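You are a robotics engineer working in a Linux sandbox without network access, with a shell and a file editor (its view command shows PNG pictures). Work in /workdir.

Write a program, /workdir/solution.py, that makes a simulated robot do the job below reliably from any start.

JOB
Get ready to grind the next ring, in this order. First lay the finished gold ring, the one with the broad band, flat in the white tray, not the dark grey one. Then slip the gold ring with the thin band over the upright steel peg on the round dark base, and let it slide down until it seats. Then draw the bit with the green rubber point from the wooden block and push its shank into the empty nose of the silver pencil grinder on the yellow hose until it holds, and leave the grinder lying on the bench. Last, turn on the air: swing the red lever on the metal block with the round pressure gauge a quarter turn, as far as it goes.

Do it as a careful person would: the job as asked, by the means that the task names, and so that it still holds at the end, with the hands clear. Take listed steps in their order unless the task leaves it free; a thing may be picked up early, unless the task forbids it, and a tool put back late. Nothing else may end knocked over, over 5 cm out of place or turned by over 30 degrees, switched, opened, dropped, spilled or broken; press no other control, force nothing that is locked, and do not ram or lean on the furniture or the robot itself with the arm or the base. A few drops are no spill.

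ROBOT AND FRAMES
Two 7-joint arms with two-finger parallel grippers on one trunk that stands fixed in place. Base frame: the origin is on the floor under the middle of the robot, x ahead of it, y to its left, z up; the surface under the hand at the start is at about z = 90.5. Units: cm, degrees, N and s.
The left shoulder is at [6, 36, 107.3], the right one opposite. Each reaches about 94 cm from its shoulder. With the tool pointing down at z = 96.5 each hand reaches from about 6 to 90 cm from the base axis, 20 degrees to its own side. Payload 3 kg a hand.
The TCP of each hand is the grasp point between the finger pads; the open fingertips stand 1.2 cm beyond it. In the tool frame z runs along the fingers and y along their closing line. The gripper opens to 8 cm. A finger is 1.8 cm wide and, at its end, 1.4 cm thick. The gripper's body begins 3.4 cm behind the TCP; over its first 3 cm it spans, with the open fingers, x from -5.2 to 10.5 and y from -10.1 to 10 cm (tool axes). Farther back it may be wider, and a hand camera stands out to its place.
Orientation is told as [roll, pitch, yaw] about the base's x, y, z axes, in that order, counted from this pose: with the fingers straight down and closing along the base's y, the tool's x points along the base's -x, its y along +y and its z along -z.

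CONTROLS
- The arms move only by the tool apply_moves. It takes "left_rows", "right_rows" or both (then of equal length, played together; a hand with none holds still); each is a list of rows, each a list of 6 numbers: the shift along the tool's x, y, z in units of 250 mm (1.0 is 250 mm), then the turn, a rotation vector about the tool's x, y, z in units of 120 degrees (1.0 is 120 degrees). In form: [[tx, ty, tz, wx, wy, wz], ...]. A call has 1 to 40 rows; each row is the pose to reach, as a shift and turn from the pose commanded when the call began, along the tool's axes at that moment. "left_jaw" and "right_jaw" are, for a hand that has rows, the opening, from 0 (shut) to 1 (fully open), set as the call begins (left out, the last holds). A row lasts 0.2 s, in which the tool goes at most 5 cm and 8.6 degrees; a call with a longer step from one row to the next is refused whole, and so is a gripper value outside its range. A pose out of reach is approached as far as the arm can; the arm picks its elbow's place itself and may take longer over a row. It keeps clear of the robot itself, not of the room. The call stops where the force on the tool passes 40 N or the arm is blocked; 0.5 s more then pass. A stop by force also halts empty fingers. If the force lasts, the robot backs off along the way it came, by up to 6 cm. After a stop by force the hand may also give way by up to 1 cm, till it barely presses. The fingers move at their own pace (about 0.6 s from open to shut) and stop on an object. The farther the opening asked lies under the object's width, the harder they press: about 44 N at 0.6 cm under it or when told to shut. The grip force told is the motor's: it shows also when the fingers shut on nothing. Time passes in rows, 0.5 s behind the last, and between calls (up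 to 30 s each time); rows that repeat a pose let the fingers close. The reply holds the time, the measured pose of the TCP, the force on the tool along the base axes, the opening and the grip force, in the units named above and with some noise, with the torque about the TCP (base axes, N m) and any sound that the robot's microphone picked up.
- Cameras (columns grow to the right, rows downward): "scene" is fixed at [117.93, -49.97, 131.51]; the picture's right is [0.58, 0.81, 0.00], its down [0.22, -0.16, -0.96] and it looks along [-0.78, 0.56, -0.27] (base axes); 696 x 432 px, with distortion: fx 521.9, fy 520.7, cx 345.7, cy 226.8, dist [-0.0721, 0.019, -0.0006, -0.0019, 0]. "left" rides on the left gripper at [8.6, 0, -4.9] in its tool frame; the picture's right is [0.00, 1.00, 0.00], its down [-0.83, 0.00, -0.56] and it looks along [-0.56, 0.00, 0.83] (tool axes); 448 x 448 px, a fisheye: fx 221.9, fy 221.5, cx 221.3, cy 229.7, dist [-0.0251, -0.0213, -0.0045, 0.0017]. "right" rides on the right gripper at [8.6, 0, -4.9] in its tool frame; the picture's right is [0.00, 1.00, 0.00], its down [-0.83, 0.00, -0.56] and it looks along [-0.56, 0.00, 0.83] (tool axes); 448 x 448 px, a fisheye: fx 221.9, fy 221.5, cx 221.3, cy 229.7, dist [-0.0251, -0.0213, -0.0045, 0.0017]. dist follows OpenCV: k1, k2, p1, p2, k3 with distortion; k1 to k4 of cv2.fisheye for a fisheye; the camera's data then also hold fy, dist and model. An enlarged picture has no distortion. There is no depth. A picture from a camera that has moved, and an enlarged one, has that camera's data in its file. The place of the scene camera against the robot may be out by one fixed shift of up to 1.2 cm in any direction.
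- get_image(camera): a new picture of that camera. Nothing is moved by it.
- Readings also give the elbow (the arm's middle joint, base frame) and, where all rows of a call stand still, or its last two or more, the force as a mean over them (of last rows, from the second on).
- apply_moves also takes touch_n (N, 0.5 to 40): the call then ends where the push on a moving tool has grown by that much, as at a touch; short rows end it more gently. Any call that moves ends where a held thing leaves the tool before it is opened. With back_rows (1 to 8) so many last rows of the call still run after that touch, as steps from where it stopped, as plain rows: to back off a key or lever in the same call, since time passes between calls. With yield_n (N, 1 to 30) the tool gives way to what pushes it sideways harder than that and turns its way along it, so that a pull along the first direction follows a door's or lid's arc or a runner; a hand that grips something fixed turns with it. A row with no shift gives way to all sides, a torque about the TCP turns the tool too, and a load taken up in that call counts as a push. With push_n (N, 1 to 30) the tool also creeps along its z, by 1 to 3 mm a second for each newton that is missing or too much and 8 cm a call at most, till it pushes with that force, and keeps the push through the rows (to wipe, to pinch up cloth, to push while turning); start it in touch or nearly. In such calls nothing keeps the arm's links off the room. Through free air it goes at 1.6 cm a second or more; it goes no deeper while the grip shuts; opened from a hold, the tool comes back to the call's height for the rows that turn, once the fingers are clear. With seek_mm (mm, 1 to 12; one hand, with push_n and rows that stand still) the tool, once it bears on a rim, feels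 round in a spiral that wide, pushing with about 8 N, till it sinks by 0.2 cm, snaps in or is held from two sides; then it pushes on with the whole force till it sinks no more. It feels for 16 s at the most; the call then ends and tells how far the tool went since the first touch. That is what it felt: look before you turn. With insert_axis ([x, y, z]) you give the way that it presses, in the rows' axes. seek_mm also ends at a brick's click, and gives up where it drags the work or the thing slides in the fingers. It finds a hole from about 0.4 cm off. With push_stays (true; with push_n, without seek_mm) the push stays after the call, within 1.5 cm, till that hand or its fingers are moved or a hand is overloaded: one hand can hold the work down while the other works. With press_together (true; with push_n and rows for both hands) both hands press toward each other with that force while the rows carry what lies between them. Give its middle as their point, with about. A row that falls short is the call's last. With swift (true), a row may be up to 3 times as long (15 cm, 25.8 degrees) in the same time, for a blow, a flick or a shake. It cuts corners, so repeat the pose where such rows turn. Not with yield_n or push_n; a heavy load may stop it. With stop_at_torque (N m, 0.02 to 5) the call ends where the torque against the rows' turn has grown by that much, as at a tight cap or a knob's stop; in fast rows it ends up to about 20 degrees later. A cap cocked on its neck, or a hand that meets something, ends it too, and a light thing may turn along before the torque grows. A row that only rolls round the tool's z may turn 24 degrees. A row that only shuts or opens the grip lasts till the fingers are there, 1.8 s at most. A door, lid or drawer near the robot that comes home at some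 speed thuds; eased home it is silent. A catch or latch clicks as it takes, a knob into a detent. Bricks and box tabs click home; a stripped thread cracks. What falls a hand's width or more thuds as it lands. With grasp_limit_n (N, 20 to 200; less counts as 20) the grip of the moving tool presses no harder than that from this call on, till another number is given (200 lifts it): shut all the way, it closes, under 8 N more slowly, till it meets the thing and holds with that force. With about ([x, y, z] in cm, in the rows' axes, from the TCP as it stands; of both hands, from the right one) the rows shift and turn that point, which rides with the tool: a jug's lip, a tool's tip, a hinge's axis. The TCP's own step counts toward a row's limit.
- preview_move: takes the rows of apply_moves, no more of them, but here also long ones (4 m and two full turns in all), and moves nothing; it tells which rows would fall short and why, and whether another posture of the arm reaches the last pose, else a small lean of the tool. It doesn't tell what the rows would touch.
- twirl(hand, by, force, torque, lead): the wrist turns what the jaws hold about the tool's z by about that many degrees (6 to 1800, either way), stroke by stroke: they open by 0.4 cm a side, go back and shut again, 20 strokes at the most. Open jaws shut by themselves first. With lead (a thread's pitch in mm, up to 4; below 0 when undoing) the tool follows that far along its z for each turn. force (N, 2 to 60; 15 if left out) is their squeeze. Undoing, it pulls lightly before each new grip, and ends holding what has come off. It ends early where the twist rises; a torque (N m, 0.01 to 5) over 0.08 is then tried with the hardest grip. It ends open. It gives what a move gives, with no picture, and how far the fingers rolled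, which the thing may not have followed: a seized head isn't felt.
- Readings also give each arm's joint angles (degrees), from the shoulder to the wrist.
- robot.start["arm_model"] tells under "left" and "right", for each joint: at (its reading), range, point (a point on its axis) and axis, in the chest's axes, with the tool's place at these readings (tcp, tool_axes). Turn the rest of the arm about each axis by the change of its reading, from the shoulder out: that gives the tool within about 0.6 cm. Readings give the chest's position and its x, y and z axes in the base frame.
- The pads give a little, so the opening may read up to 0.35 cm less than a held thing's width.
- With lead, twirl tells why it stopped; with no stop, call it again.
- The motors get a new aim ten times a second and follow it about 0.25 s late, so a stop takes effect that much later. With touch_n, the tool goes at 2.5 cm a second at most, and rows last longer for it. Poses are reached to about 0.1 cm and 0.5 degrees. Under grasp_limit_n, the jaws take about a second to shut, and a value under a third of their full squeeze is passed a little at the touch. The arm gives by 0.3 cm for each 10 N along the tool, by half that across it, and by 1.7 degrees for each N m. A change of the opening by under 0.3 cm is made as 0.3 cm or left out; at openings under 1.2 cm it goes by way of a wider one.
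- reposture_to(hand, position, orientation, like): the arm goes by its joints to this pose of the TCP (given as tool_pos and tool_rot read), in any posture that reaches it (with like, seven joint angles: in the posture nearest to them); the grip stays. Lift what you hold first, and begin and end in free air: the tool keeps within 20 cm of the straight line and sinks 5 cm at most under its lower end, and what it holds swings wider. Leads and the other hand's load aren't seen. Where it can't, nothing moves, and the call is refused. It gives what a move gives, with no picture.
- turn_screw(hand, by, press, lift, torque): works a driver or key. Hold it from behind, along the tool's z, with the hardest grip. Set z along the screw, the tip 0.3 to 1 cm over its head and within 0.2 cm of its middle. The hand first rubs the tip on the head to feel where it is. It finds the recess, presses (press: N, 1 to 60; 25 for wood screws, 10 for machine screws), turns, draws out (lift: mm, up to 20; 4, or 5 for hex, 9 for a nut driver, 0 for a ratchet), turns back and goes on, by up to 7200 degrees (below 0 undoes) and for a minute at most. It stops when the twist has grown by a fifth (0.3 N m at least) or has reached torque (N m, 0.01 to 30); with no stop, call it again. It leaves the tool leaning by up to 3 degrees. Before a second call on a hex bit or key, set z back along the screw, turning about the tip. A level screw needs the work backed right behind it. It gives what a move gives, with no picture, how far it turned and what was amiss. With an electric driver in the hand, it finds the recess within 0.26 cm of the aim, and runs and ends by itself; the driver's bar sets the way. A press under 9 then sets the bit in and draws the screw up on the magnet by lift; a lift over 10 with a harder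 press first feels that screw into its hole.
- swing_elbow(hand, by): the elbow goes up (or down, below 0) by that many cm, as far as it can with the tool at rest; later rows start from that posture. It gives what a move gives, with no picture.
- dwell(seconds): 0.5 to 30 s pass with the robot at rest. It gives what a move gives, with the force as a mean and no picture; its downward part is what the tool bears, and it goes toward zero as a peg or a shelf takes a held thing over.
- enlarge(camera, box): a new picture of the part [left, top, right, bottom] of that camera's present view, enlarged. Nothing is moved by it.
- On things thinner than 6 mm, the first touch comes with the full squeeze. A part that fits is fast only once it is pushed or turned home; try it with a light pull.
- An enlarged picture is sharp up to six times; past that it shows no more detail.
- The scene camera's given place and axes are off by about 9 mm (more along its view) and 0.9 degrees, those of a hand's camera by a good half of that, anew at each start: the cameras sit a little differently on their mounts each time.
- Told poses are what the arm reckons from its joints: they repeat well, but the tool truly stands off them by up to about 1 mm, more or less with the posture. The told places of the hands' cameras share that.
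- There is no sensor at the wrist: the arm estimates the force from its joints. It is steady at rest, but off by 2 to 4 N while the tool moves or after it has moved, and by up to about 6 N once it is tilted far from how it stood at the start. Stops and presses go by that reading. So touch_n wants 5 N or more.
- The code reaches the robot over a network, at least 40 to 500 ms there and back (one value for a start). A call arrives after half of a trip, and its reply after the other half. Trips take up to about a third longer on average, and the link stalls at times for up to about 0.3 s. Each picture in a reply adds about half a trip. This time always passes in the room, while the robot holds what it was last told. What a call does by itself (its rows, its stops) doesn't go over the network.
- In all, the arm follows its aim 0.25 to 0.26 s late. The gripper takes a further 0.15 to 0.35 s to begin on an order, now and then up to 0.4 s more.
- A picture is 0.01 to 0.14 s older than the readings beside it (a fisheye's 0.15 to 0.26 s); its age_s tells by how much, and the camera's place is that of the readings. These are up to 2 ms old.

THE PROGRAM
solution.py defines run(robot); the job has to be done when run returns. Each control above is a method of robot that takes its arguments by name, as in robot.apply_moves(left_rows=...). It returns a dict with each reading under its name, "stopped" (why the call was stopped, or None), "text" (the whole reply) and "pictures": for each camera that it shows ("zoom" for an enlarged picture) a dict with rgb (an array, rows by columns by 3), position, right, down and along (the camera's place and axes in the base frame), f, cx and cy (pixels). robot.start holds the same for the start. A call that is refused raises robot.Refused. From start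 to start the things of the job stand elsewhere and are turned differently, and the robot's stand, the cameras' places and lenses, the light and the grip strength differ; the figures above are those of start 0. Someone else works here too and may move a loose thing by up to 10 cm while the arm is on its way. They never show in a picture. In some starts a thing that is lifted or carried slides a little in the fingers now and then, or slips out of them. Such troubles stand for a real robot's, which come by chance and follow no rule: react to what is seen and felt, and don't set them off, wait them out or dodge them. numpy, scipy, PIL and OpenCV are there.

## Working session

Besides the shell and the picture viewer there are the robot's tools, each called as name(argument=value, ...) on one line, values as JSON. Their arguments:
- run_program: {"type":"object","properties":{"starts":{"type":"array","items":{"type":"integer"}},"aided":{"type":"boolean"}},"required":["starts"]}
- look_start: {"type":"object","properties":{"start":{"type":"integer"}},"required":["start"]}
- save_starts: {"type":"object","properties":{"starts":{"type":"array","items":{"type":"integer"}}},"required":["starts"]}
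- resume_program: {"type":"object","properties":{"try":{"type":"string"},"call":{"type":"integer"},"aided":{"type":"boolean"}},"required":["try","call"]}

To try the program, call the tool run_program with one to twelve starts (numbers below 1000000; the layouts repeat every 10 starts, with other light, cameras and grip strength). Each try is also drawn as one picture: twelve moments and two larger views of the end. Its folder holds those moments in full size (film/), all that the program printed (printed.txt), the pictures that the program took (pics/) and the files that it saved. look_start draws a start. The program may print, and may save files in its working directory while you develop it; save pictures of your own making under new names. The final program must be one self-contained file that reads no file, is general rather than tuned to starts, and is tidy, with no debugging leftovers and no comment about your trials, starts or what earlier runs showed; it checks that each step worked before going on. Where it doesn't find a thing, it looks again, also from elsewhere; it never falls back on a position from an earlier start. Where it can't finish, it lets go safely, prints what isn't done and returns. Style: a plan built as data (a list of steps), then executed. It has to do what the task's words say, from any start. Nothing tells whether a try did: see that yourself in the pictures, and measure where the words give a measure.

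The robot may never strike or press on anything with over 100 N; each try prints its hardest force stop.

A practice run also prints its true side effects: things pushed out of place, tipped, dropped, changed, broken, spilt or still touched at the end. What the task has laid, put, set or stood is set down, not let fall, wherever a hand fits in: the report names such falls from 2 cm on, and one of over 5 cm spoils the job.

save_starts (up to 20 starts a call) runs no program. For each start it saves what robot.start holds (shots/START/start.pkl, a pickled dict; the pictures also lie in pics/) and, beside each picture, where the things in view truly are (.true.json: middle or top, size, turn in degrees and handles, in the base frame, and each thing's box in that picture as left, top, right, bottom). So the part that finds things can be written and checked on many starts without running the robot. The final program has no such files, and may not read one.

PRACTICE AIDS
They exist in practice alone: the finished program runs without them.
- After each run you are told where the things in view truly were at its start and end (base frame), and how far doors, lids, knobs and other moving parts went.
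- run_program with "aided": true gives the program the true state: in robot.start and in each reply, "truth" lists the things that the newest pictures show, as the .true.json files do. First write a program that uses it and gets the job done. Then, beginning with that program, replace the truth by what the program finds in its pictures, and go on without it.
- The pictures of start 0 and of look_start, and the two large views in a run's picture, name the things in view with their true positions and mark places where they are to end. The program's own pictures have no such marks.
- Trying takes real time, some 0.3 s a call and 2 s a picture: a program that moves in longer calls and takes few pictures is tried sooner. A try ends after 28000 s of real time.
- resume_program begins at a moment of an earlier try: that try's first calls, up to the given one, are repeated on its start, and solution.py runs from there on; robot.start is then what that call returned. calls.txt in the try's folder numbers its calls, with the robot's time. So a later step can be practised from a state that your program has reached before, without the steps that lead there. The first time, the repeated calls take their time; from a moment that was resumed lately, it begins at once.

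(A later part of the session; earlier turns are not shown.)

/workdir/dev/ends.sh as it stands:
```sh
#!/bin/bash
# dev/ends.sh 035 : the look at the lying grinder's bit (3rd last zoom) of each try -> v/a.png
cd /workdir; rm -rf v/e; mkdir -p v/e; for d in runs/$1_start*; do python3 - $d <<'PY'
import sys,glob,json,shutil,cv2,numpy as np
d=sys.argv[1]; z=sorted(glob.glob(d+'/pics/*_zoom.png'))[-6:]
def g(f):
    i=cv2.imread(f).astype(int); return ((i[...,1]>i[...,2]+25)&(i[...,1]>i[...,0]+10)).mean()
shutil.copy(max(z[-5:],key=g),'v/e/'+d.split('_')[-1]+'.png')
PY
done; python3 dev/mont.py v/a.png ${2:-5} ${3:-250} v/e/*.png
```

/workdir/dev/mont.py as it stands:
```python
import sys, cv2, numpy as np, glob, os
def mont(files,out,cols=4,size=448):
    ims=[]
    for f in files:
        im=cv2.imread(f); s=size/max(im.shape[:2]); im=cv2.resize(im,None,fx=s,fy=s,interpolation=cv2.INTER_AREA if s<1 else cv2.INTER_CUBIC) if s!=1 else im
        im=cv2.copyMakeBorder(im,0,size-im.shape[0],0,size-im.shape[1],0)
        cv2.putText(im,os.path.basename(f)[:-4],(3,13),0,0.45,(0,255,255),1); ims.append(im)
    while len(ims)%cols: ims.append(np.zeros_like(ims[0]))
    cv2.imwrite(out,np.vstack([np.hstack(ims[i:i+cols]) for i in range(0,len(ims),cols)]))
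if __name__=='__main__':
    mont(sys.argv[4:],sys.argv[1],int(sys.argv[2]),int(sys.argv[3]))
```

run_program(starts=[84,85,86,87,88,89,90,91,92,93])

```text
start 84: the program ran to its end; ended at 333 s after 167 calls; force stops 0; side effects: none; picture: runs/038_start84/film.png
truly, at the start (base frame, cm): broad cast ring middle [48.1, 15.8, 90.8], turned -10.0 degrees; white ring tray top [51.1, 47.1, 90.8], turned -98.0 degrees; rough ring middle [41.5, 20.6, 90.7], turned -155.0 degrees; steel ring peg top [48.7, -8.0, 94.4], turned 92.0 degrees; pencil air grinder middle [62.5, -10.2, 91.5], turned 80.0 degrees; red air cock middle [69.0, -33.8, 96.7], turned to 0.0 degrees (shut 0.0, open 90.0); wooden ring stick middle [66.8, 26.0, 91.6], turned 94.0 degrees; red rouge bar middle [75.0, 19.0, 91.6], turned 100.0 degrees; white felt bob middle [81.0, 10.0, 93.5], turned 90.0 degrees; blow gun trigger middle [67.2, -1.3, 91.4], turned to -0.0 degrees (shut 0.0, open 14.0); blue blow gun middle [69.6, 1.5, 91.4], turned 90.0 degrees; green rubber point middle [81.1, 4.1, 93.6], turned 90.0 degrees; wooden bit block middle [81.0, 7.0, 91.5], turned 90.0 degrees; yellow polishing cloth middle [75.2, 40.2, 90.6], its own corners [[84.0, 31.8, 90.6], [83.6, 48.5, 90.7], [66.9, 48.3, 90.8], [67.2, 31.7, 90.6]], 100% lying open; cotton polishing mop middle [71.0, -50.6, 102.0], turned to 0.0 degrees (shut 0.0, open 360.0); white ring tray middle [51.1, 47.1, 91.3], turned -98.0 degrees
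truly, at the end (base frame, cm): broad cast ring middle [51.0, 47.2, 91.2], turned 2.0 degrees; white ring tray top [51.1, 47.1, 90.8], turned -98.0 degrees; rough ring middle [48.6, -8.0, 95.4], turned -166.0 degrees; steel ring peg top [48.7, -8.0, 94.4], turned 92.0 degrees; pencil air grinder middle [62.5, -10.3, 91.5], turned 80.0 degrees; red air cock middle [70.8, -32.0, 96.7], turned to 90.0 degrees (shut 0.0, open 90.0); white ring tray middle [51.1, 47.1, 91.3], turned -98.0 degrees; wooden ring stick middle [66.8, 26.0, 91.6], turned 94.0 degrees; vice jaw middle [38.2, -62.0, 97.5], slid to -0.0 (shut 0.0, open 8.0); yellow polishing cloth middle [75.2, 40.2, 90.6], its own corners [[84.0, 31.8, 90.6], [83.6, 48.5, 90.7], [66.9, 48.3, 90.8], [67.2, 31.7, 90.6]], 100% lying open; red rouge bar middle [75.0, 19.0, 91.6], turned 100.0 degrees; vice screw bar middle [30.7, -62.0, 95.1], turned to -0.0 degrees (shut 0.0, open 200.0); cotton polishing mop middle [71.0, -50.6, 102.0], turned to 0.0 degrees (shut 0.0, open 360.0); white felt bob middle [81.1, 10.4, 93.5], turned 95.0 degrees; press ram middle [88.0, 56.0, 104.2], slid to 0.0 (shut 0.0, open 4.2); blow gun trigger middle [67.2, -1.4, 91.4], turned to -0.0 degrees (shut 0.0, open 14.0)
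truly, parts that move: red air cock turns from 0 (shut) to 90 (open) degrees: 0 at the start, 0 to 90 on the way, 90 at the end; blow gun trigger turns from 0 (shut) to 14 (open) degrees: -0 at the start, -0 to -0 on the way, -0 at the end; cotton polishing mop turns from 0 (shut) to 360 (open) degrees: 0 at the start, 0 to 0 on the way, 0 at the end; vice jaw slides from 0 (shut) to 80 (open) mm: -0 at the start, -0 to -0 on the way, -0 at the end; vice screw bar turns from 0 (shut) to 200 (open) degrees: -0 at the start, -0 to -0 on the way, -0 at the end; knurled throttle collar turns from 0 (shut) to 90 (open) degrees: 0 at the start, 0 to 0 on the way, 0 at the end; press ram slides from 0 (shut) to 42 (open) mm: 0 at the start, 0 to 0 on the way, 0 at the end; bench scale tare button slides from 0 (shut) to 2 (open) mm: -0 at the start, -0 to -0 on the way, -0 at the end
All done.

start 85: the program ran to its end; ended at 325 s after 171 calls; force stops 0; side effects: none; picture: runs/038_start85/film.png
truly, at the start (base frame, cm): broad cast ring middle [57.8, 10.7, 90.8], turned 71.0 degrees; white ring tray top [47.9, 37.8, 90.8], turned 155.0 degrees; rough ring middle [48.5, 21.5, 90.7], turned 154.0 degrees; steel ring peg top [45.6, 8.4, 94.4], turned 77.0 degrees; pencil air grinder middle [62.5, -5.2, 91.5], turned 80.0 degrees; red air cock middle [69.0, -28.7, 96.7], turned to 0.0 degrees (shut 0.0, open 90.0); wooden ring stick middle [66.8, 31.0, 91.6], turned 94.0 degrees; red rouge bar middle [75.0, 24.0, 91.6], turned 100.0 degrees; white felt bob middle [81.0, 15.0, 93.5], turned 90.0 degrees; steel ring peg middle [45.6, 8.4, 94.7], turned 77.0 degrees; white ring tray middle [47.9, 37.8, 91.3], turned 155.0 degrees; blow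 gun trigger middle [67.2, 3.7, 91.4], turned to -0.0 degrees (shut 0.0, open 14.0); green rubber point middle [81.1, 9.1, 93.6], turned 90.0 degrees; blue blow gun middle [69.6, 6.5, 91.4], turned 90.0 degrees; knurled throttle collar middle [60.2, -5.1, 91.4], turned to 0.0 degrees (shut 0.0, open 90.0); wooden bit block middle [81.0, 12.0, 91.5], turned 90.0 degrees
truly, at the end (base frame, cm): broad cast ring middle [47.9, 37.8, 91.2], turned 11.0 degrees; white ring tray top [47.9, 37.7, 90.8], turned 155.0 degrees; rough ring middle [45.5, 8.4, 95.4], turned 174.0 degrees; steel ring peg top [45.6, 8.4, 94.4], turned 77.0 degrees; pencil air grinder middle [62.5, -5.3, 91.5], turned 81.0 degrees; red air cock middle [70.8, -27.0, 96.7], turned to 90.0 degrees (shut 0.0, open 90.0); white ring tray middle [47.9, 37.7, 91.3], turned 155.0 degrees; wooden ring stick middle [66.8, 31.0, 91.6], turned 94.0 degrees; vice jaw middle [38.2, -57.0, 97.5], slid to -0.0 (shut 0.0, open 8.0); red rouge bar middle [75.0, 24.0, 91.6], turned 100.0 degrees; vice screw bar middle [30.7, -57.0, 95.1], turned to -0.0 degrees (shut 0.0, open 200.0); steel ring peg middle [45.6, 8.4, 94.7], turned 77.0 degrees; yellow polishing cloth middle [75.2, 45.3, 90.6], its own corners [[84.0, 36.8, 90.6], [83.6, 53.6, 90.7], [66.9, 53.4, 90.8], [67.2, 36.7, 90.6]], 100% lying open; cotton polishing mop middle [71.0, -45.5, 102.0], turned to 0.0 degrees (shut 0.0, open 360.0); white felt bob middle [81.0, 15.1, 93.5], turned 92.0 degrees; blow gun trigger middle [67.2, 3.7, 91.4], turned to -0.0 degrees (shut 0.0, open 14.0)
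truly, parts that move: red air cock turns from 0 (shut) to 90 (open) degrees: 0 at the start, 0 to 90 on the way, 90 at the end; blow gun trigger turns from 0 (shut) to 14 (open) degrees: -0 at the start, -0 to -0 on the way, -0 at the end; knurled throttle collar turns from 0 (shut) to 90 (open) degrees: 0 at the start, 0 to 0 on the way, 0 at the end; vice jaw slides from 0 (shut) to 80 (open) mm: -0 at the start, -0 to -0 on the way, -0 at the end; vice screw bar turns from 0 (shut) to 200 (open) degrees: -0 at the start, -0 to -0 on the way, -0 at the end; cotton polishing mop turns from 0 (shut) to 360 (open) degrees: 0 at the start, 0 to 0 on the way, 0 at the end; press ram slides from 0 (shut) to 42 (open) mm: 0 at the start, 0 to 0 on the way, 0 at the end; blue cleaner button slides from 0 (shut) to 2 (open) mm: -0 at the start, -0 to -0 on the way, -0 at the end
All done.

start 86: the program ran to its end; ended at 291 s after 171 calls; force stops 0; side effects: none; picture: runs/038_start86/film.png
truly, at the start (base frame, cm): broad cast ring middle [46.5, 23.2, 90.8], turned 10.0 degrees; white ring tray top [46.1, 33.8, 90.8], turned -8.0 degrees; rough ring middle [45.7, -5.8, 90.7], turned 51.0 degrees; steel ring peg top [44.6, 5.2, 94.4], turned 47.0 degrees; pencil air grinder middle [62.5, -5.2, 91.5], turned 80.0 degrees; red air cock middle [69.0, -28.8, 96.7], turned to 0.0 degrees (shut 0.0, open 90.0); cotton polishing mop middle [71.0, -45.6, 102.0], turned to 0.0 degrees (shut 0.0, open 360.0); wooden ring stick middle [66.8, 31.0, 91.6], turned 94.0 degrees; yellow grinder hose middle [71.2, -16.8, 91.8]; white ring tray middle [46.1, 33.8, 91.3], turned -8.0 degrees; red rouge bar middle [75.0, 24.0, 91.6], turned 100.0 degrees
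truly, at the end (base frame, cm): broad cast ring middle [46.0, 33.6, 91.2], turned 9.0 degrees; white ring tray top [46.1, 33.7, 90.8], turned -7.0 degrees; rough ring middle [44.7, 5.2, 95.4], turned -18.0 degrees; steel ring peg top [44.6, 5.2, 94.4], turned 47.0 degrees; pencil air grinder middle [62.8, -5.0, 91.5], turned 81.0 degrees; red air cock middle [70.8, -27.0, 96.7], turned to 90.0 degrees (shut 0.0, open 90.0); white ring tray middle [46.1, 33.7, 91.3], turned -7.0 degrees; wooden ring stick middle [66.8, 31.0, 91.6], turned 94.0 degrees; vice jaw middle [38.2, -57.0, 97.5], slid to -0.0 (shut 0.0, open 8.0); red rouge bar middle [75.0, 24.0, 91.6], turned 100.0 degrees; vice screw bar middle [30.7, -57.0, 95.1], turned to -0.0 degrees (shut 0.0, open 200.0); yellow polishing cloth middle [75.2, 45.2, 90.6], its own corners [[84.0, 36.8, 90.6], [83.6, 53.5, 90.7], [66.9, 53.3, 90.8], [67.2, 36.7, 90.6]], 100% lying open; cotton polishing mop middle [71.0, -45.6, 102.0], turned to 0.0 degrees (shut 0.0, open 360.0); steel ring peg middle [44.6, 5.2, 94.7], turned 47.0 degrees; white felt bob middle [81.0, 15.1, 93.5], turned 91.0 degrees; blow gun trigger middle [67.2, 3.6, 91.4], turned to -0.0 degrees (shut 0.0, open 14.0)
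truly, parts that move: red air cock turns from 0 (shut) to 90 (open) degrees: 0 at the start, 0 to 90 on the way, 90 at the end; cotton polishing mop turns from 0 (shut) to 360 (open) degrees: 0 at the start, 0 to 0 on the way, 0 at the end; vice jaw slides from 0 (shut) to 80 (open) mm: -0 at the start, -0 to -0 on the way, -0 at the end; vice screw bar turns from 0 (shut) to 200 (open) degrees: -0 at the start, -0 to -0 on the way, -0 at the end; blow gun trigger turns from 0 (shut) to 14 (open) degrees: -0 at the start, -0 to -0 on the way, -0 at the end; knurled throttle collar turns from 0 (shut) to 90 (open) degrees: 0 at the start, 0 to 0 on the way, -0 at the end; press ram slides from 0 (shut) to 42 (open) mm: 0 at the start, 0 to 0 on the way, 0 at the end; blue cleaner button slides from 0 (shut) to 2 (open) mm: -0 at the start, -0 to -0 on the way, -0 at the end
All done.

start 87: the program ran to its end; ended at 320 s after 174 calls; force stops 0; side effects: none; picture: runs/038_start87/film.png
truly, at the start (base frame, cm): broad cast ring middle [35.0, 40.0, 90.8], turned 12.0 degrees; white ring tray top [50.0, 41.6, 90.8], turned -80.0 degrees; rough ring middle [53.2, 6.7, 90.7], turned -176.0 degrees; steel ring peg top [45.9, 25.5, 94.4], turned 102.0 degrees; pencil air grinder middle [57.5, -5.2, 91.5], turned 80.0 degrees; red air cock middle [64.0, -28.7, 96.7], turned to 0.0 degrees (shut 0.0, open 90.0); yellow grinder hose middle [66.3, -16.8, 91.8]; knurled throttle collar middle [55.2, -5.1, 91.4], turned to 0.0 degrees (shut 0.0, open 90.0); blue blow gun hose middle [71.8, -4.8, 91.0]; blow gun trigger middle [62.2, 3.7, 91.4], turned to -0.0 degrees (shut 0.0, open 14.0); blue blow gun middle [64.6, 6.5, 91.4], turned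 90.0 degrees; steel ring peg middle [45.9, 25.5, 94.7], turned 102.0 degrees; wooden ring stick middle [61.8, 31.0, 91.6], turned 94.0 degrees; white ring tray middle [50.0, 41.6, 91.3], turned -80.0 degrees; green rubber point middle [76.1, 9.1, 93.6], turned 90.0 degrees; cotton polishing mop middle [66.0, -45.5, 102.0], turned to 0.0 degrees (shut 0.0, open 360.0)
truly, at the end (base frame, cm): broad cast ring middle [49.8, 41.8, 91.2], turned 32.0 degrees; white ring tray top [50.0, 41.8, 90.8], turned -80.0 degrees; rough ring middle [45.8, 25.5, 95.4], turned -178.0 degrees; steel ring peg top [45.9, 25.5, 94.4], turned 102.0 degrees; pencil air grinder middle [57.9, -4.9, 91.5], turned 79.0 degrees; red air cock middle [65.8, -27.0, 96.7], turned to 90.0 degrees (shut 0.0, open 90.0); white ring tray middle [50.0, 41.8, 91.3], turned -80.0 degrees; steel ring peg middle [45.9, 25.5, 94.7], turned 102.0 degrees; wooden ring stick middle [61.8, 31.0, 91.6], turned 94.0 degrees; red rouge bar middle [70.0, 24.0, 91.6], turned 100.0 degrees; vice jaw middle [33.2, -57.0, 97.5], slid to -0.0 (shut 0.0, open 8.0); yellow polishing cloth middle [70.2, 45.3, 90.6], its own corners [[79.0, 36.8, 90.6], [78.6, 53.6, 90.7], [61.9, 53.4, 90.8], [62.2, 36.7, 90.6]], 100% lying open; cotton polishing mop middle [66.0, -45.5, 102.0], turned to 0.0 degrees (shut 0.0, open 360.0); vice screw bar middle [25.7, -57.0, 95.1], turned to -0.0 degrees (shut 0.0, open 200.0); white felt bob middle [76.0, 15.1, 93.5], turned 92.0 degrees; blow gun trigger middle [62.2, 3.7, 91.4], turned to -0.0 degrees (shut 0.0, open 14.0)
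truly, parts that move: red air cock turns from 0 (shut) to 90 (open) degrees: 0 at the start, 0 to 90 on the way, 90 at the end; knurled throttle collar turns from 0 (shut) to 90 (open) degrees: 0 at the start, 0 to 0 on the way, 0 at the end; blow gun trigger turns from 0 (shut) to 14 (open) degrees: -0 at the start, -0 to -0 on the way, -0 at the end; cotton polishing mop turns from 0 (shut) to 360 (open) degrees: 0 at the start, 0 to 0 on the way, 0 at the end; vice jaw slides from 0 (shut) to 80 (open) mm: -0 at the start, -0 to -0 on the way, -0 at the end; vice screw bar turns from 0 (shut) to 200 (open) degrees: -0 at the start, -0 to -0 on the way, -0 at the end; press ram slides from 0 (shut) to 42 (open) mm: 0 at the start, 0 to 0 on the way, 0 at the end; bench scale tare button slides from 0 (shut) to 2 (open) mm: -0 at the start, -0 to -0 on the way, -0 at the end
All done.

start 88: the program ran to its end; ended at 314 s after 172 calls; force stops 0; side effects: none; picture: runs/038_start88/film.png
truly, at the start (base frame, cm): broad cast ring middle [46.5, 13.9, 90.8], turned 70.0 degrees; white ring tray top [48.2, 33.0, 90.8], turned -158.0 degrees; rough ring middle [49.8, 2.9, 90.7], turned 125.0 degrees; steel ring peg top [36.9, 1.9, 94.4], turned 91.0 degrees; pencil air grinder middle [57.5, -10.2, 91.5], turned 80.0 degrees; red air cock middle [64.0, -33.7, 96.7], turned to 0.0 degrees (shut 0.0, open 90.0); wooden ring stick middle [61.8, 26.0, 91.6], turned 94.0 degrees; red rouge bar middle [70.0, 19.0, 91.6], turned 100.0 degrees; white felt bob middle [76.0, 10.0, 93.5], turned 90.0 degrees; green rubber point middle [76.1, 4.1, 93.6], turned 90.0 degrees; cotton polishing mop middle [66.0, -50.5, 102.0], turned to 0.0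 degrees (shut 0.0, open 360.0); white ring tray middle [48.2, 33.0, 91.3], turned -158.0 degrees; wooden bit block middle [76.0, 7.0, 91.5], turned 90.0 degrees; blow gun trigger middle [62.2, -1.3, 91.4], turned to -0.0 degrees (shut 0.0, open 14.0); blue blow gun middle [64.6, 1.5, 91.4], turned 90.0 degrees; knurled throttle collar middle [55.2, -10.1, 91.4], turned to 0.0 degrees (shut 0.0, open 90.0)
truly, at the end (base frame, cm): broad cast ring middle [48.0, 33.0, 91.2], turned -2.0 degrees; white ring tray top [48.2, 33.0, 90.8], turned -158.0 degrees; rough ring middle [36.8, 1.9, 95.4], turned 155.0 degrees; steel ring peg top [36.9, 1.9, 94.4], turned 91.0 degrees; pencil air grinder middle [57.8, -10.0, 91.5], turned 78.0 degrees; red air cock middle [65.8, -32.0, 96.7], turned to 90.0 degrees (shut 0.0, open 90.0); white ring tray middle [48.2, 33.0, 91.3], turned -158.0 degrees; wooden ring stick middle [61.8, 26.0, 91.6], turned 94.0 degrees; yellow polishing cloth middle [70.2, 40.3, 90.6], its own corners [[79.0, 31.8, 90.6], [78.6, 48.6, 90.7], [61.9, 48.4, 90.8], [62.2, 31.7, 90.6]], 100% lying open; red rouge bar middle [70.0, 19.0, 91.6], turned 100.0 degrees; cotton polishing mop middle [66.0, -50.5, 102.0], turned to 0.0 degrees (shut 0.0, open 360.0); vice jaw middle [33.2, -62.0, 97.5], slid to -0.0 (shut 0.0, open 8.0); vice screw bar middle [25.7, -62.0, 95.1], turned to -0.0 degrees (shut 0.0, open 200.0); white felt bob middle [76.1, 10.2, 93.5], turned 91.0 degrees; press ram middle [83.0, 56.0, 104.2], slid to 0.0 (shut 0.0, open 4.2); steel ring peg middle [36.9, 1.9, 94.7], turned 91.0 degrees
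truly, parts that move: red air cock turns from 0 (shut) to 90 (open) degrees: 0 at the start, 0 to 90 on the way, 90 at the end; cotton polishing mop turns from 0 (shut) to 360 (open) degrees: 0 at the start, 0 to 0 on the way, 0 at the end; blow gun trigger turns from 0 (shut) to 14 (open) degrees: -0 at the start, -0 to -0 on the way, -0 at the end; knurled throttle collar turns from 0 (shut) to 90 (open) degrees: 0 at the start, 0 to 0 on the way, 0 at the end; vice jaw slides from 0 (shut) to 80 (open) mm: -0 at the start, -0 to -0 on the way, -0 at the end; vice screw bar turns from 0 (shut) to 200 (open) degrees: -0 at the start, -0 to -0 on the way, -0 at the end; press ram slides from 0 (shut) to 42 (open) mm: 0 at the start, 0 to 0 on the way, 0 at the end; bench scale tare button slides from 0 (shut) to 2 (open) mm: -0 at the start, -0 to -0 on the way, -0 at the end
All done.

start 89: the program ran to its end; ended at 303 s after 169 calls; force stops 0; side effects: none; picture: runs/038_start89/film.png
truly, at the start (base frame, cm): broad cast ring middle [40.3, 40.5, 90.8], turned -16.0 degrees; white ring tray top [52.6, 49.6, 90.8], turned -89.0 degrees; rough ring middle [46.5, 24.3, 90.7], turned -56.0 degrees; steel ring peg top [44.0, 5.9, 94.4], turned 83.0 degrees; pencil air grinder middle [57.5, -5.2, 91.5], turned 80.0 degrees; red air cock middle [64.0, -28.8, 96.7], turned to 0.0 degrees (shut 0.0, open 90.0); wooden ring stick middle [61.8, 31.0, 91.6], turned 94.0 degrees; red rouge bar middle [70.0, 24.0, 91.6], turned 100.0 degrees; white ring tray middle [52.6, 49.6, 91.3], turned -89.0 degrees; yellow polishing cloth middle [70.2, 45.2, 90.6], its own corners [[79.0, 36.8, 90.6], [78.6, 53.5, 90.7], [61.9, 53.3, 90.8], [62.2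, 36.7, 90.6]], 100% lying open; white felt bob middle [76.0, 15.0, 93.5], turned 90.0 degrees; steel ring peg middle [44.0, 5.9, 94.7], turned 83.0 degrees; green rubber point middle [76.1, 9.1, 93.6], turned 90.0 degrees; wooden bit block middle [76.0, 12.0, 91.5], turned 90.0 degrees; knurled throttle collar middle [55.2, -5.1, 91.4], turned to 0.0 degrees (shut 0.0, open 90.0); blow gun trigger middle [62.2, 3.7, 91.4], turned to -0.0 degrees (shut 0.0, open 14.0)
truly, at the end (base frame, cm): broad cast ring middle [52.5, 49.8, 91.2], turned -16.0 degrees; white ring tray top [52.6, 49.7, 90.8], turned -89.0 degrees; rough ring middle [44.1, 5.9, 95.4], turned -17.0 degrees; steel ring peg top [44.0, 5.9, 94.4], turned 83.0 degrees; pencil air grinder middle [57.4, -5.3, 91.4], turned 80.0 degrees; red air cock middle [65.8, -27.0, 96.7], turned to 90.0 degrees (shut 0.0, open 90.0); wooden ring stick middle [61.8, 31.0, 91.6], turned 94.0 degrees; white ring tray middle [52.6, 49.7, 91.3], turned -89.0 degrees; red rouge bar middle [70.0, 24.0, 91.6], turned 100.0 degrees; vice jaw middle [33.2, -57.0, 97.5], slid to -0.0 (shut 0.0, open 8.0); yellow polishing cloth middle [70.2, 45.2, 90.6], its own corners [[79.0, 36.8, 90.6], [78.6, 53.5, 90.7], [61.9, 53.3, 90.8], [62.2, 36.7, 90.6]], 100% lying open; cotton polishing mop middle [66.0, -45.6, 102.0], turned to 0.0 degrees (shut 0.0, open 360.0); vice screw bar middle [25.7, -57.0, 95.1], turned to -0.0 degrees (shut 0.0, open 200.0); white felt bob middle [75.9, 15.1, 93.5], turned 91.0 degrees; steel ring peg middle [44.0, 5.9, 94.7], turned 83.0 degrees; blow gun trigger middle [62.2, 3.6, 91.4], turned to -0.0 degrees (shut 0.0, open 14.0)
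truly, parts that move: red air cock turns from 0 (shut) to 90 (open) degrees: 0 at the start, 0 to 90 on the way, 90 at the end; knurled throttle collar turns from 0 (shut) to 90 (open) degrees: 0 at the start, 0 to 0.1 on the way, 0.1 at the end; blow gun trigger turns from 0 (shut) to 14 (open) degrees: -0 at the start, -0 to -0 on the way, -0 at the end; vice jaw slides from 0 (shut) to 80 (open) mm: -0 at the start, -0 to -0 on the way, -0 at the end; cotton polishing mop turns from 0 (shut) to 360 (open) degrees: 0 at the start, 0 to 0 on the way, 0 at the end; vice screw bar turns from 0 (shut) to 200 (open) degrees: -0 at the start, -0 to -0 on the way, -0 at the end; press ram slides from 0 (shut) to 42 (open) mm: 0 at the start, 0 to 0 on the way, 0 at the end; press lever turns from 0 (shut) to 110 (open) degrees: -0 at the start, -0 to -0 on the way, -0 at the end
All done.

start 90: the program ran to its end; ended at 311 s after 174 calls; force stops 0; side effects: none; picture: runs/038_start90/film.png
truly, at the start (base frame, cm): broad cast ring middle [56.2, 8.3, 90.8], turned -55.0 degrees; white ring tray top [50.7, 46.3, 90.8], turned 179.0 degrees; rough ring middle [60.1, 21.9, 90.7], turned -97.0 degrees; steel ring peg top [48.2, -7.0, 94.4], turned 179.0 degrees; pencil air grinder middle [62.5, -5.2, 91.5], turned 79.0 degrees; red air cock middle [69.0, -28.8, 96.7], turned to 0.0 degrees (shut 0.0, open 90.0); cotton polishing mop middle [71.0, -45.6, 102.0], turned to 0.0 degrees (shut 0.0, open 360.0); yellow grinder hose middle [71.6, -17.0, 91.9]; steel ring peg middle [48.2, -7.0, 94.7], turned 179.0 degrees; knurled throttle collar middle [60.2, -5.1, 91.4], turned to 0.0 degrees (shut 0.0, open 90.0); blue blow gun hose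 middle [76.8, -4.8, 91.0]; blow gun trigger middle [67.2, 3.7, 91.4], turned to -0.0 degrees (shut 0.0, open 14.0); blue blow gun middle [69.6, 6.5, 91.4], turned 90.0 degrees
truly, at the end (base frame, cm): broad cast ring middle [50.5, 46.5, 91.2], turned -15.0 degrees; white ring tray top [50.7, 46.4, 90.8], turned 179.0 degrees; rough ring middle [48.1, -7.0, 95.4], turned -168.0 degrees; steel ring peg top [48.2, -7.0, 94.4], turned 179.0 degrees; pencil air grinder middle [62.8, -5.0, 91.5], turned 80.0 degrees; red air cock middle [70.8, -27.0, 96.7], turned to 90.0 degrees (shut 0.0, open 90.0); white ring tray middle [50.7, 46.4, 91.3], turned 179.0 degrees; wooden ring stick middle [66.8, 31.0, 91.6], turned 94.0 degrees; vice jaw middle [38.2, -57.0, 97.5], slid to -0.0 (shut 0.0, open 8.0); red rouge bar middle [75.0, 24.0, 91.6], turned 100.0 degrees; vice screw bar middle [30.7, -57.0, 95.1], turned to -0.0 degrees (shut 0.0, open 200.0); yellow polishing cloth middle [75.2, 45.2, 90.6], its own corners [[84.0, 36.8, 90.6], [83.6, 53.5, 90.7], [66.9, 53.3, 90.8], [67.2, 36.7, 90.6]], 100% lying open; cotton polishing mop middle [71.0, -45.6, 102.0], turned to 0.0 degrees (shut 0.0, open 360.0); white felt bob middle [81.0, 15.5, 93.5], turned 91.0 degrees; blow gun trigger middle [67.2, 3.6, 91.4], turned to -0.0 degrees (shut 0.0, open 14.0); blue blow gun middle [69.6, 6.5, 91.4], turned 90.0 degrees
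truly, parts that move: red air cock turns from 0 (shut) to 90 (open) degrees: 0 at the start, 0 to 90 on the way, 90 at the end; cotton polishing mop turns from 0 (shut) to 360 (open) degrees: 0 at the start, 0 to 0 on the way, 0 at the end; knurled throttle collar turns from 0 (shut) to 90 (open) degrees: 0 at the start, 0 to 0.1 on the way, 0.1 at the end; blow gun trigger turns from 0 (shut) to 14 (open) degrees: -0 at the start, -0 to -0 on the way, -0 at the end; vice jaw slides from 0 (shut) to 80 (open) mm: -0 at the start, -0 to -0 on the way, -0 at the end; vice screw bar turns from 0 (shut) to 200 (open) degrees: -0 at the start, -0 to -0 on the way, -0 at the end; press ram slides from 0 (shut) to 42 (open) mm: 0 at the start, 0 to 0 on the way, 0 at the end; bench scale tare button slides from 0 (shut) to 2 (open) mm: -0 at the start, -0 to -0 on the way, -0 at the end
All done.

start 91: the program ran to its end; ended at 325 s after 197 calls; force stops 0; side effects: none; picture: runs/038_start91/film.png
truly, at the start (base frame, cm): broad cast ring middle [33.7, 30.2, 90.8], turned 93.0 degrees; white ring tray top [41.9, 50.5, 90.8], turned -162.0 degrees; rough ring middle [42.9, 15.4, 90.7], turned -112.0 degrees; steel ring peg top [38.4, 5.8, 94.4], turned -19.0 degrees; pencil air grinder middle [57.5, -0.2, 91.5], turned 80.0 degrees; red air cock middle [64.0, -23.7, 96.7], turned to 0.0 degrees (shut 0.0, open 90.0); wooden ring stick middle [61.8, 36.0, 91.6], turned 94.0 degrees; steel ring peg middle [38.4, 5.8, 94.7], turned -19.0 degrees; knurled throttle collar middle [55.2, -0.1, 91.4], turned to 0.0 degrees (shut 0.0, open 90.0); blow gun trigger middle [62.2, 8.7, 91.4], turned to -0.0 degrees (shut 0.0, open 14.0); red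 rouge bar middle [70.0, 29.0, 91.6], turned 100.0 degrees; blue blow gun middle [64.6, 11.5, 91.4], turned 90.0 degrees; yellow grinder hose middle [66.3, -11.8, 91.8]; white felt bob middle [76.0, 20.0, 93.5], turned 90.0 degrees
truly, at the end (base frame, cm): broad cast ring middle [41.5, 50.6, 91.2], turned -178.0 degrees; white ring tray top [41.9, 50.5, 90.8], turned -162.0 degrees; rough ring middle [38.5, 5.8, 95.4], turned -16.0 degrees; steel ring peg top [38.4, 5.8, 94.4], turned -19.0 degrees; pencil air grinder middle [57.7, -0.1, 91.5], turned 80.0 degrees; red air cock middle [65.8, -22.0, 96.7], turned to 90.0 degrees (shut 0.0, open 90.0); wooden ring stick middle [61.8, 36.0, 91.6], turned 94.0 degrees; red rouge bar middle [70.0, 29.0, 91.6], turned 100.0 degrees; vice jaw middle [33.2, -52.0, 97.5], slid to -0.0 (shut 0.0, open 8.0); white ring tray middle [41.9, 50.5, 91.3], turned -162.0 degrees; cotton polishing mop middle [66.0, -40.5, 102.0], turned to 0.0 degrees (shut 0.0, open 360.0); yellow polishing cloth middle [70.2, 50.3, 90.6], its own corners [[79.0, 41.8, 90.6], [78.6, 58.6, 90.7], [61.9, 58.4, 90.8], [62.2, 41.7, 90.6]], 100% lying open; white felt bob middle [76.0, 20.1, 93.5], turned 91.0 degrees; vice screw bar middle [25.7, -52.0, 95.1], turned to -0.0 degrees (shut 0.0, open 200.0); blow gun trigger middle [62.2, 8.7, 91.4], turned to -0.0 degrees (shut 0.0, open 14.0); blue blow gun middle [64.6, 11.5, 91.4], turned 90.0 degrees
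truly, parts that move: red air cock turns from 0 (shut) to 90 (open) degrees: 0 at the start, 0 to 90 on the way, 90 at the end; knurled throttle collar turns from 0 (shut) to 90 (open) degrees: 0 at the start, 0 to 0 on the way, 0 at the end; blow gun trigger turns from 0 (shut) to 14 (open) degrees: -0 at the start, -0 to -0 on the way, -0 at the end; vice jaw slides from 0 (shut) to 80 (open) mm: -0 at the start, -0 to -0 on the way, -0 at the end; cotton polishing mop turns from 0 (shut) to 360 (open) degrees: 0 at the start, 0 to 0 on the way, 0 at the end; vice screw bar turns from 0 (shut) to 200 (open) degrees: -0 at the start, -0 to -0 on the way, -0 at the end; bench scale tare button slides from 0 (shut) to 2 (open) mm: -0 at the start, -0 to -0 on the way, -0 at the end; press ram slides from 0 (shut) to 42 (open) mm: 0 at the start, 0 to 0 on the way, 0 at the end
Setback while trying to push the green bit into the grinder's nose: the left hand stopped: stopped in row 7 (left hand): the held thing left the tool; the commanded pose is now the measured one
All done.

start 92: the program ran to its end; ended at 335 s after 171 calls; force stops 0; side effects: none; picture: runs/038_start92/film.png
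truly, at the start (base frame, cm): broad cast ring middle [57.4, 31.4, 90.8], turned 157.0 degrees; white ring tray top [53.0, 48.7, 90.8], turned -6.0 degrees; rough ring middle [52.5, 29.2, 90.7], turned 154.0 degrees; steel ring peg top [46.7, 4.6, 94.4], turned 23.0 degrees; pencil air grinder middle [67.5, -5.2, 91.5], turned 80.0 degrees; red air cock middle [74.0, -28.7, 96.7], turned to 0.0 degrees (shut 0.0, open 90.0); wooden ring stick middle [71.8, 31.0, 91.6], turned 94.0 degrees; white ring tray middle [53.0, 48.7, 91.3], turned -6.0 degrees; knurled throttle collar middle [65.2, -5.1, 91.4], turned to 0.0 degrees (shut 0.0, open 90.0); yellow grinder hose middle [76.3, -16.8, 91.8]; red rouge bar middle [80.0, 24.0, 91.6], turned 100.0 degrees; steel ring peg middle [46.7, 4.6, 94.7], turned 23.0 degrees
truly, at the end (base frame, cm): broad cast ring middle [52.7, 49.0, 91.2], turned 157.0 degrees; white ring tray top [53.0, 48.8, 90.8], turned -6.0 degrees; rough ring middle [46.7, 4.6, 95.4], turned 165.0 degrees; steel ring peg top [46.7, 4.6, 94.4], turned 23.0 degrees; pencil air grinder middle [67.9, -5.1, 91.5], turned 79.0 degrees; red air cock middle [75.8, -27.0, 96.7], turned to 90.0 degrees (shut 0.0, open 90.0); white ring tray middle [53.0, 48.8, 91.3], turned -6.0 degrees; vice jaw middle [43.2, -57.0, 97.5], slid to -0.0 (shut 0.0, open 8.0); wooden ring stick middle [71.8, 31.0, 91.6], turned 94.0 degrees; vice screw bar middle [35.7, -57.0, 95.1], turned to -0.0 degrees (shut 0.0, open 200.0); steel ring peg middle [46.7, 4.6, 94.7], turned 23.0 degrees; red rouge bar middle [80.0, 24.0, 91.6], turned 100.0 degrees; yellow polishing cloth middle [80.2, 45.3, 90.6], its own corners [[89.0, 36.8, 90.6], [88.6, 53.6, 90.7], [71.9, 53.4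, 90.8], [72.2, 36.7, 90.6]], 100% lying open; cotton polishing mop middle [76.0, -45.5, 102.0], turned to 0.0 degrees (shut 0.0, open 360.0); blow gun trigger middle [72.2, 3.7, 91.4], turned to -0.0 degrees (shut 0.0, open 14.0); white felt bob middle [86.0, 15.1, 93.5], turned 93.0 degrees
truly, parts that move: red air cock turns from 0 (shut) to 90 (open) degrees: 0 at the start, 0 to 90 on the way, 90 at the end; knurled throttle collar turns from 0 (shut) to 90 (open) degrees: 0 at the start, 0 to 0 on the way, 0 at the end; vice jaw slides from 0 (shut) to 80 (open) mm: -0 at the start, -0 to -0 on the way, -0 at the end; vice screw bar turns from 0 (shut) to 200 (open) degrees: -0 at the start, -0 to -0 on the way, -0 at the end; cotton polishing mop turns from 0 (shut) to 360 (open) degrees: 0 at the start, 0 to 0 on the way, 0 at the end; blow gun trigger turns from 0 (shut) to 14 (open) degrees: -0 at the start, -0 to -0 on the way, -0 at the end; press ram slides from 0 (shut) to 42 (open) mm: 0 at the start, 0 to 0 on the way, 0 at the end; bench scale tare button slides from 0 (shut) to 2 (open) mm: -0 at the start, -0 to -0 on the way, -0 at the end
All done.

start 93: the program ran to its end; ended at 335 s after 168 calls; force stops 0; side effects: none; picture: runs/038_start93/film.png
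truly, at the start (base frame, cm): broad cast ring middle [43.7, 10.6, 90.8], turned -29.0 degrees; white ring tray top [43.1, 42.1, 90.8], turned 48.0 degrees; rough ring middle [52.9, 9.2, 90.7], turned -98.0 degrees; steel ring peg top [55.0, 22.5, 94.4], turned -154.0 degrees; pencil air grinder middle [62.5, -0.2, 91.5], turned 80.0 degrees; red air cock middle [69.0, -23.7, 96.7], turned to 0.0 degrees (shut 0.0, open 90.0); cotton polishing mop middle [71.0, -40.5, 102.0], turned to 0.0 degrees (shut 0.0, open 360.0); yellow grinder hose middle [71.3, -11.8, 91.8]; knurled throttle collar middle [60.2, -0.1, 91.4], turned to 0.0 degrees (shut 0.0, open 90.0); steel ring peg middle [55.0, 22.5, 94.7], turned -154.0 degrees; wooden ring stick middle [66.8, 36.0, 91.6], turned 94.0 degrees; blue blow gun hose middle [76.8, 0.2, 91.0]; blow gun trigger middle [67.2, 8.7, 91.4], turned to -0.0 degrees (shut 0.0, open 14.0); blue blow gun middle [69.6, 11.5, 91.4], turned 90.0 degrees; red rouge bar middle [75.0, 29.0, 91.6], turned 100.0 degrees; white felt bob middle [81.0, 20.0, 93.5], turned 90.0 degrees
truly, at the end (base frame, cm): broad cast ring middle [42.9, 41.9, 91.2], turned -29.0 degrees; white ring tray top [43.1, 42.0, 90.8], turned 48.0 degrees; rough ring middle [54.9, 22.4, 95.4], turned -169.0 degrees; steel ring peg top [55.0, 22.4, 94.4], turned -154.0 degrees; pencil air grinder middle [62.7, 0.0, 91.5], turned 79.0 degrees; red air cock middle [70.8, -22.0, 96.7], turned to 90.0 degrees (shut 0.0, open 90.0); steel ring peg middle [55.0, 22.4, 94.7], turned -154.0 degrees; white ring tray middle [43.1, 42.0, 91.3], turned 48.0 degrees; wooden ring stick middle [66.8, 36.0, 91.6], turned 94.0 degrees; vice jaw middle [38.2, -52.0, 97.5], slid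 to -0.0 (shut 0.0, open 8.0); vice screw bar middle [30.7, -52.0, 95.1], turned to -0.0 degrees (shut 0.0, open 200.0); red rouge bar middle [75.0, 29.0, 91.6], turned 100.0 degrees; cotton polishing mop middle [71.0, -40.5, 102.0], turned to 0.0 degrees (shut 0.0, open 360.0); yellow polishing cloth middle [75.2, 50.3, 90.6], its own corners [[84.0, 41.8, 90.6], [83.6, 58.6, 90.7], [66.9, 58.4, 90.8], [67.2, 41.7, 90.6]], 100% lying open; blow gun trigger middle [67.2, 8.7, 91.4], turned to -0.0 degrees (shut 0.0, open 14.0); white felt bob middle [81.0, 20.3, 93.5], turned 90.0 degrees
truly, parts that move: red air cock turns from 0 (shut) to 90 (open) degrees: 0 at the start, 0 to 90 on the way, 90 at the end; cotton polishing mop turns from 0 (shut) to 360 (open) degrees: 0 at the start, 0 to 0 on the way, 0 at the end; knurled throttle collar turns from 0 (shut) to 90 (open) degrees: 0 at the start, 0 to 0.1 on the way, 0 at the end; blow gun trigger turns from 0 (shut) to 14 (open) degrees: -0 at the start, -0 to -0 on the way, -0 at the end; vice jaw slides from 0 (shut) to 80 (open) mm: -0 at the start, -0 to -0 on the way, -0 at the end; vice screw bar turns from 0 (shut) to 200 (open) degrees: -0 at the start, -0 to -0 on the way, -0 at the end; blue cleaner button slides from 0 (shut) to 2 (open) mm: -0 at the start, -0 to -0 on the way, -0 at the end
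All done.
```

```bash
cd /workdir && dev/ends.sh 038 5 300 && md5sum solution.py && ls runs/038_start91 && cat runs/038_start91/printed.txt
```

```text
431cdf61203f6c514b5e4a3d6bfadefc  solution.py
calls.txt
film
film.png
pics
printed.txt
solution.py
Setback while trying to push the green bit into the grinder's nose: the left hand stopped: stopped in row 7 (left hand): the held thing left the tool; the commanded pose is now the measured one
All done.
```

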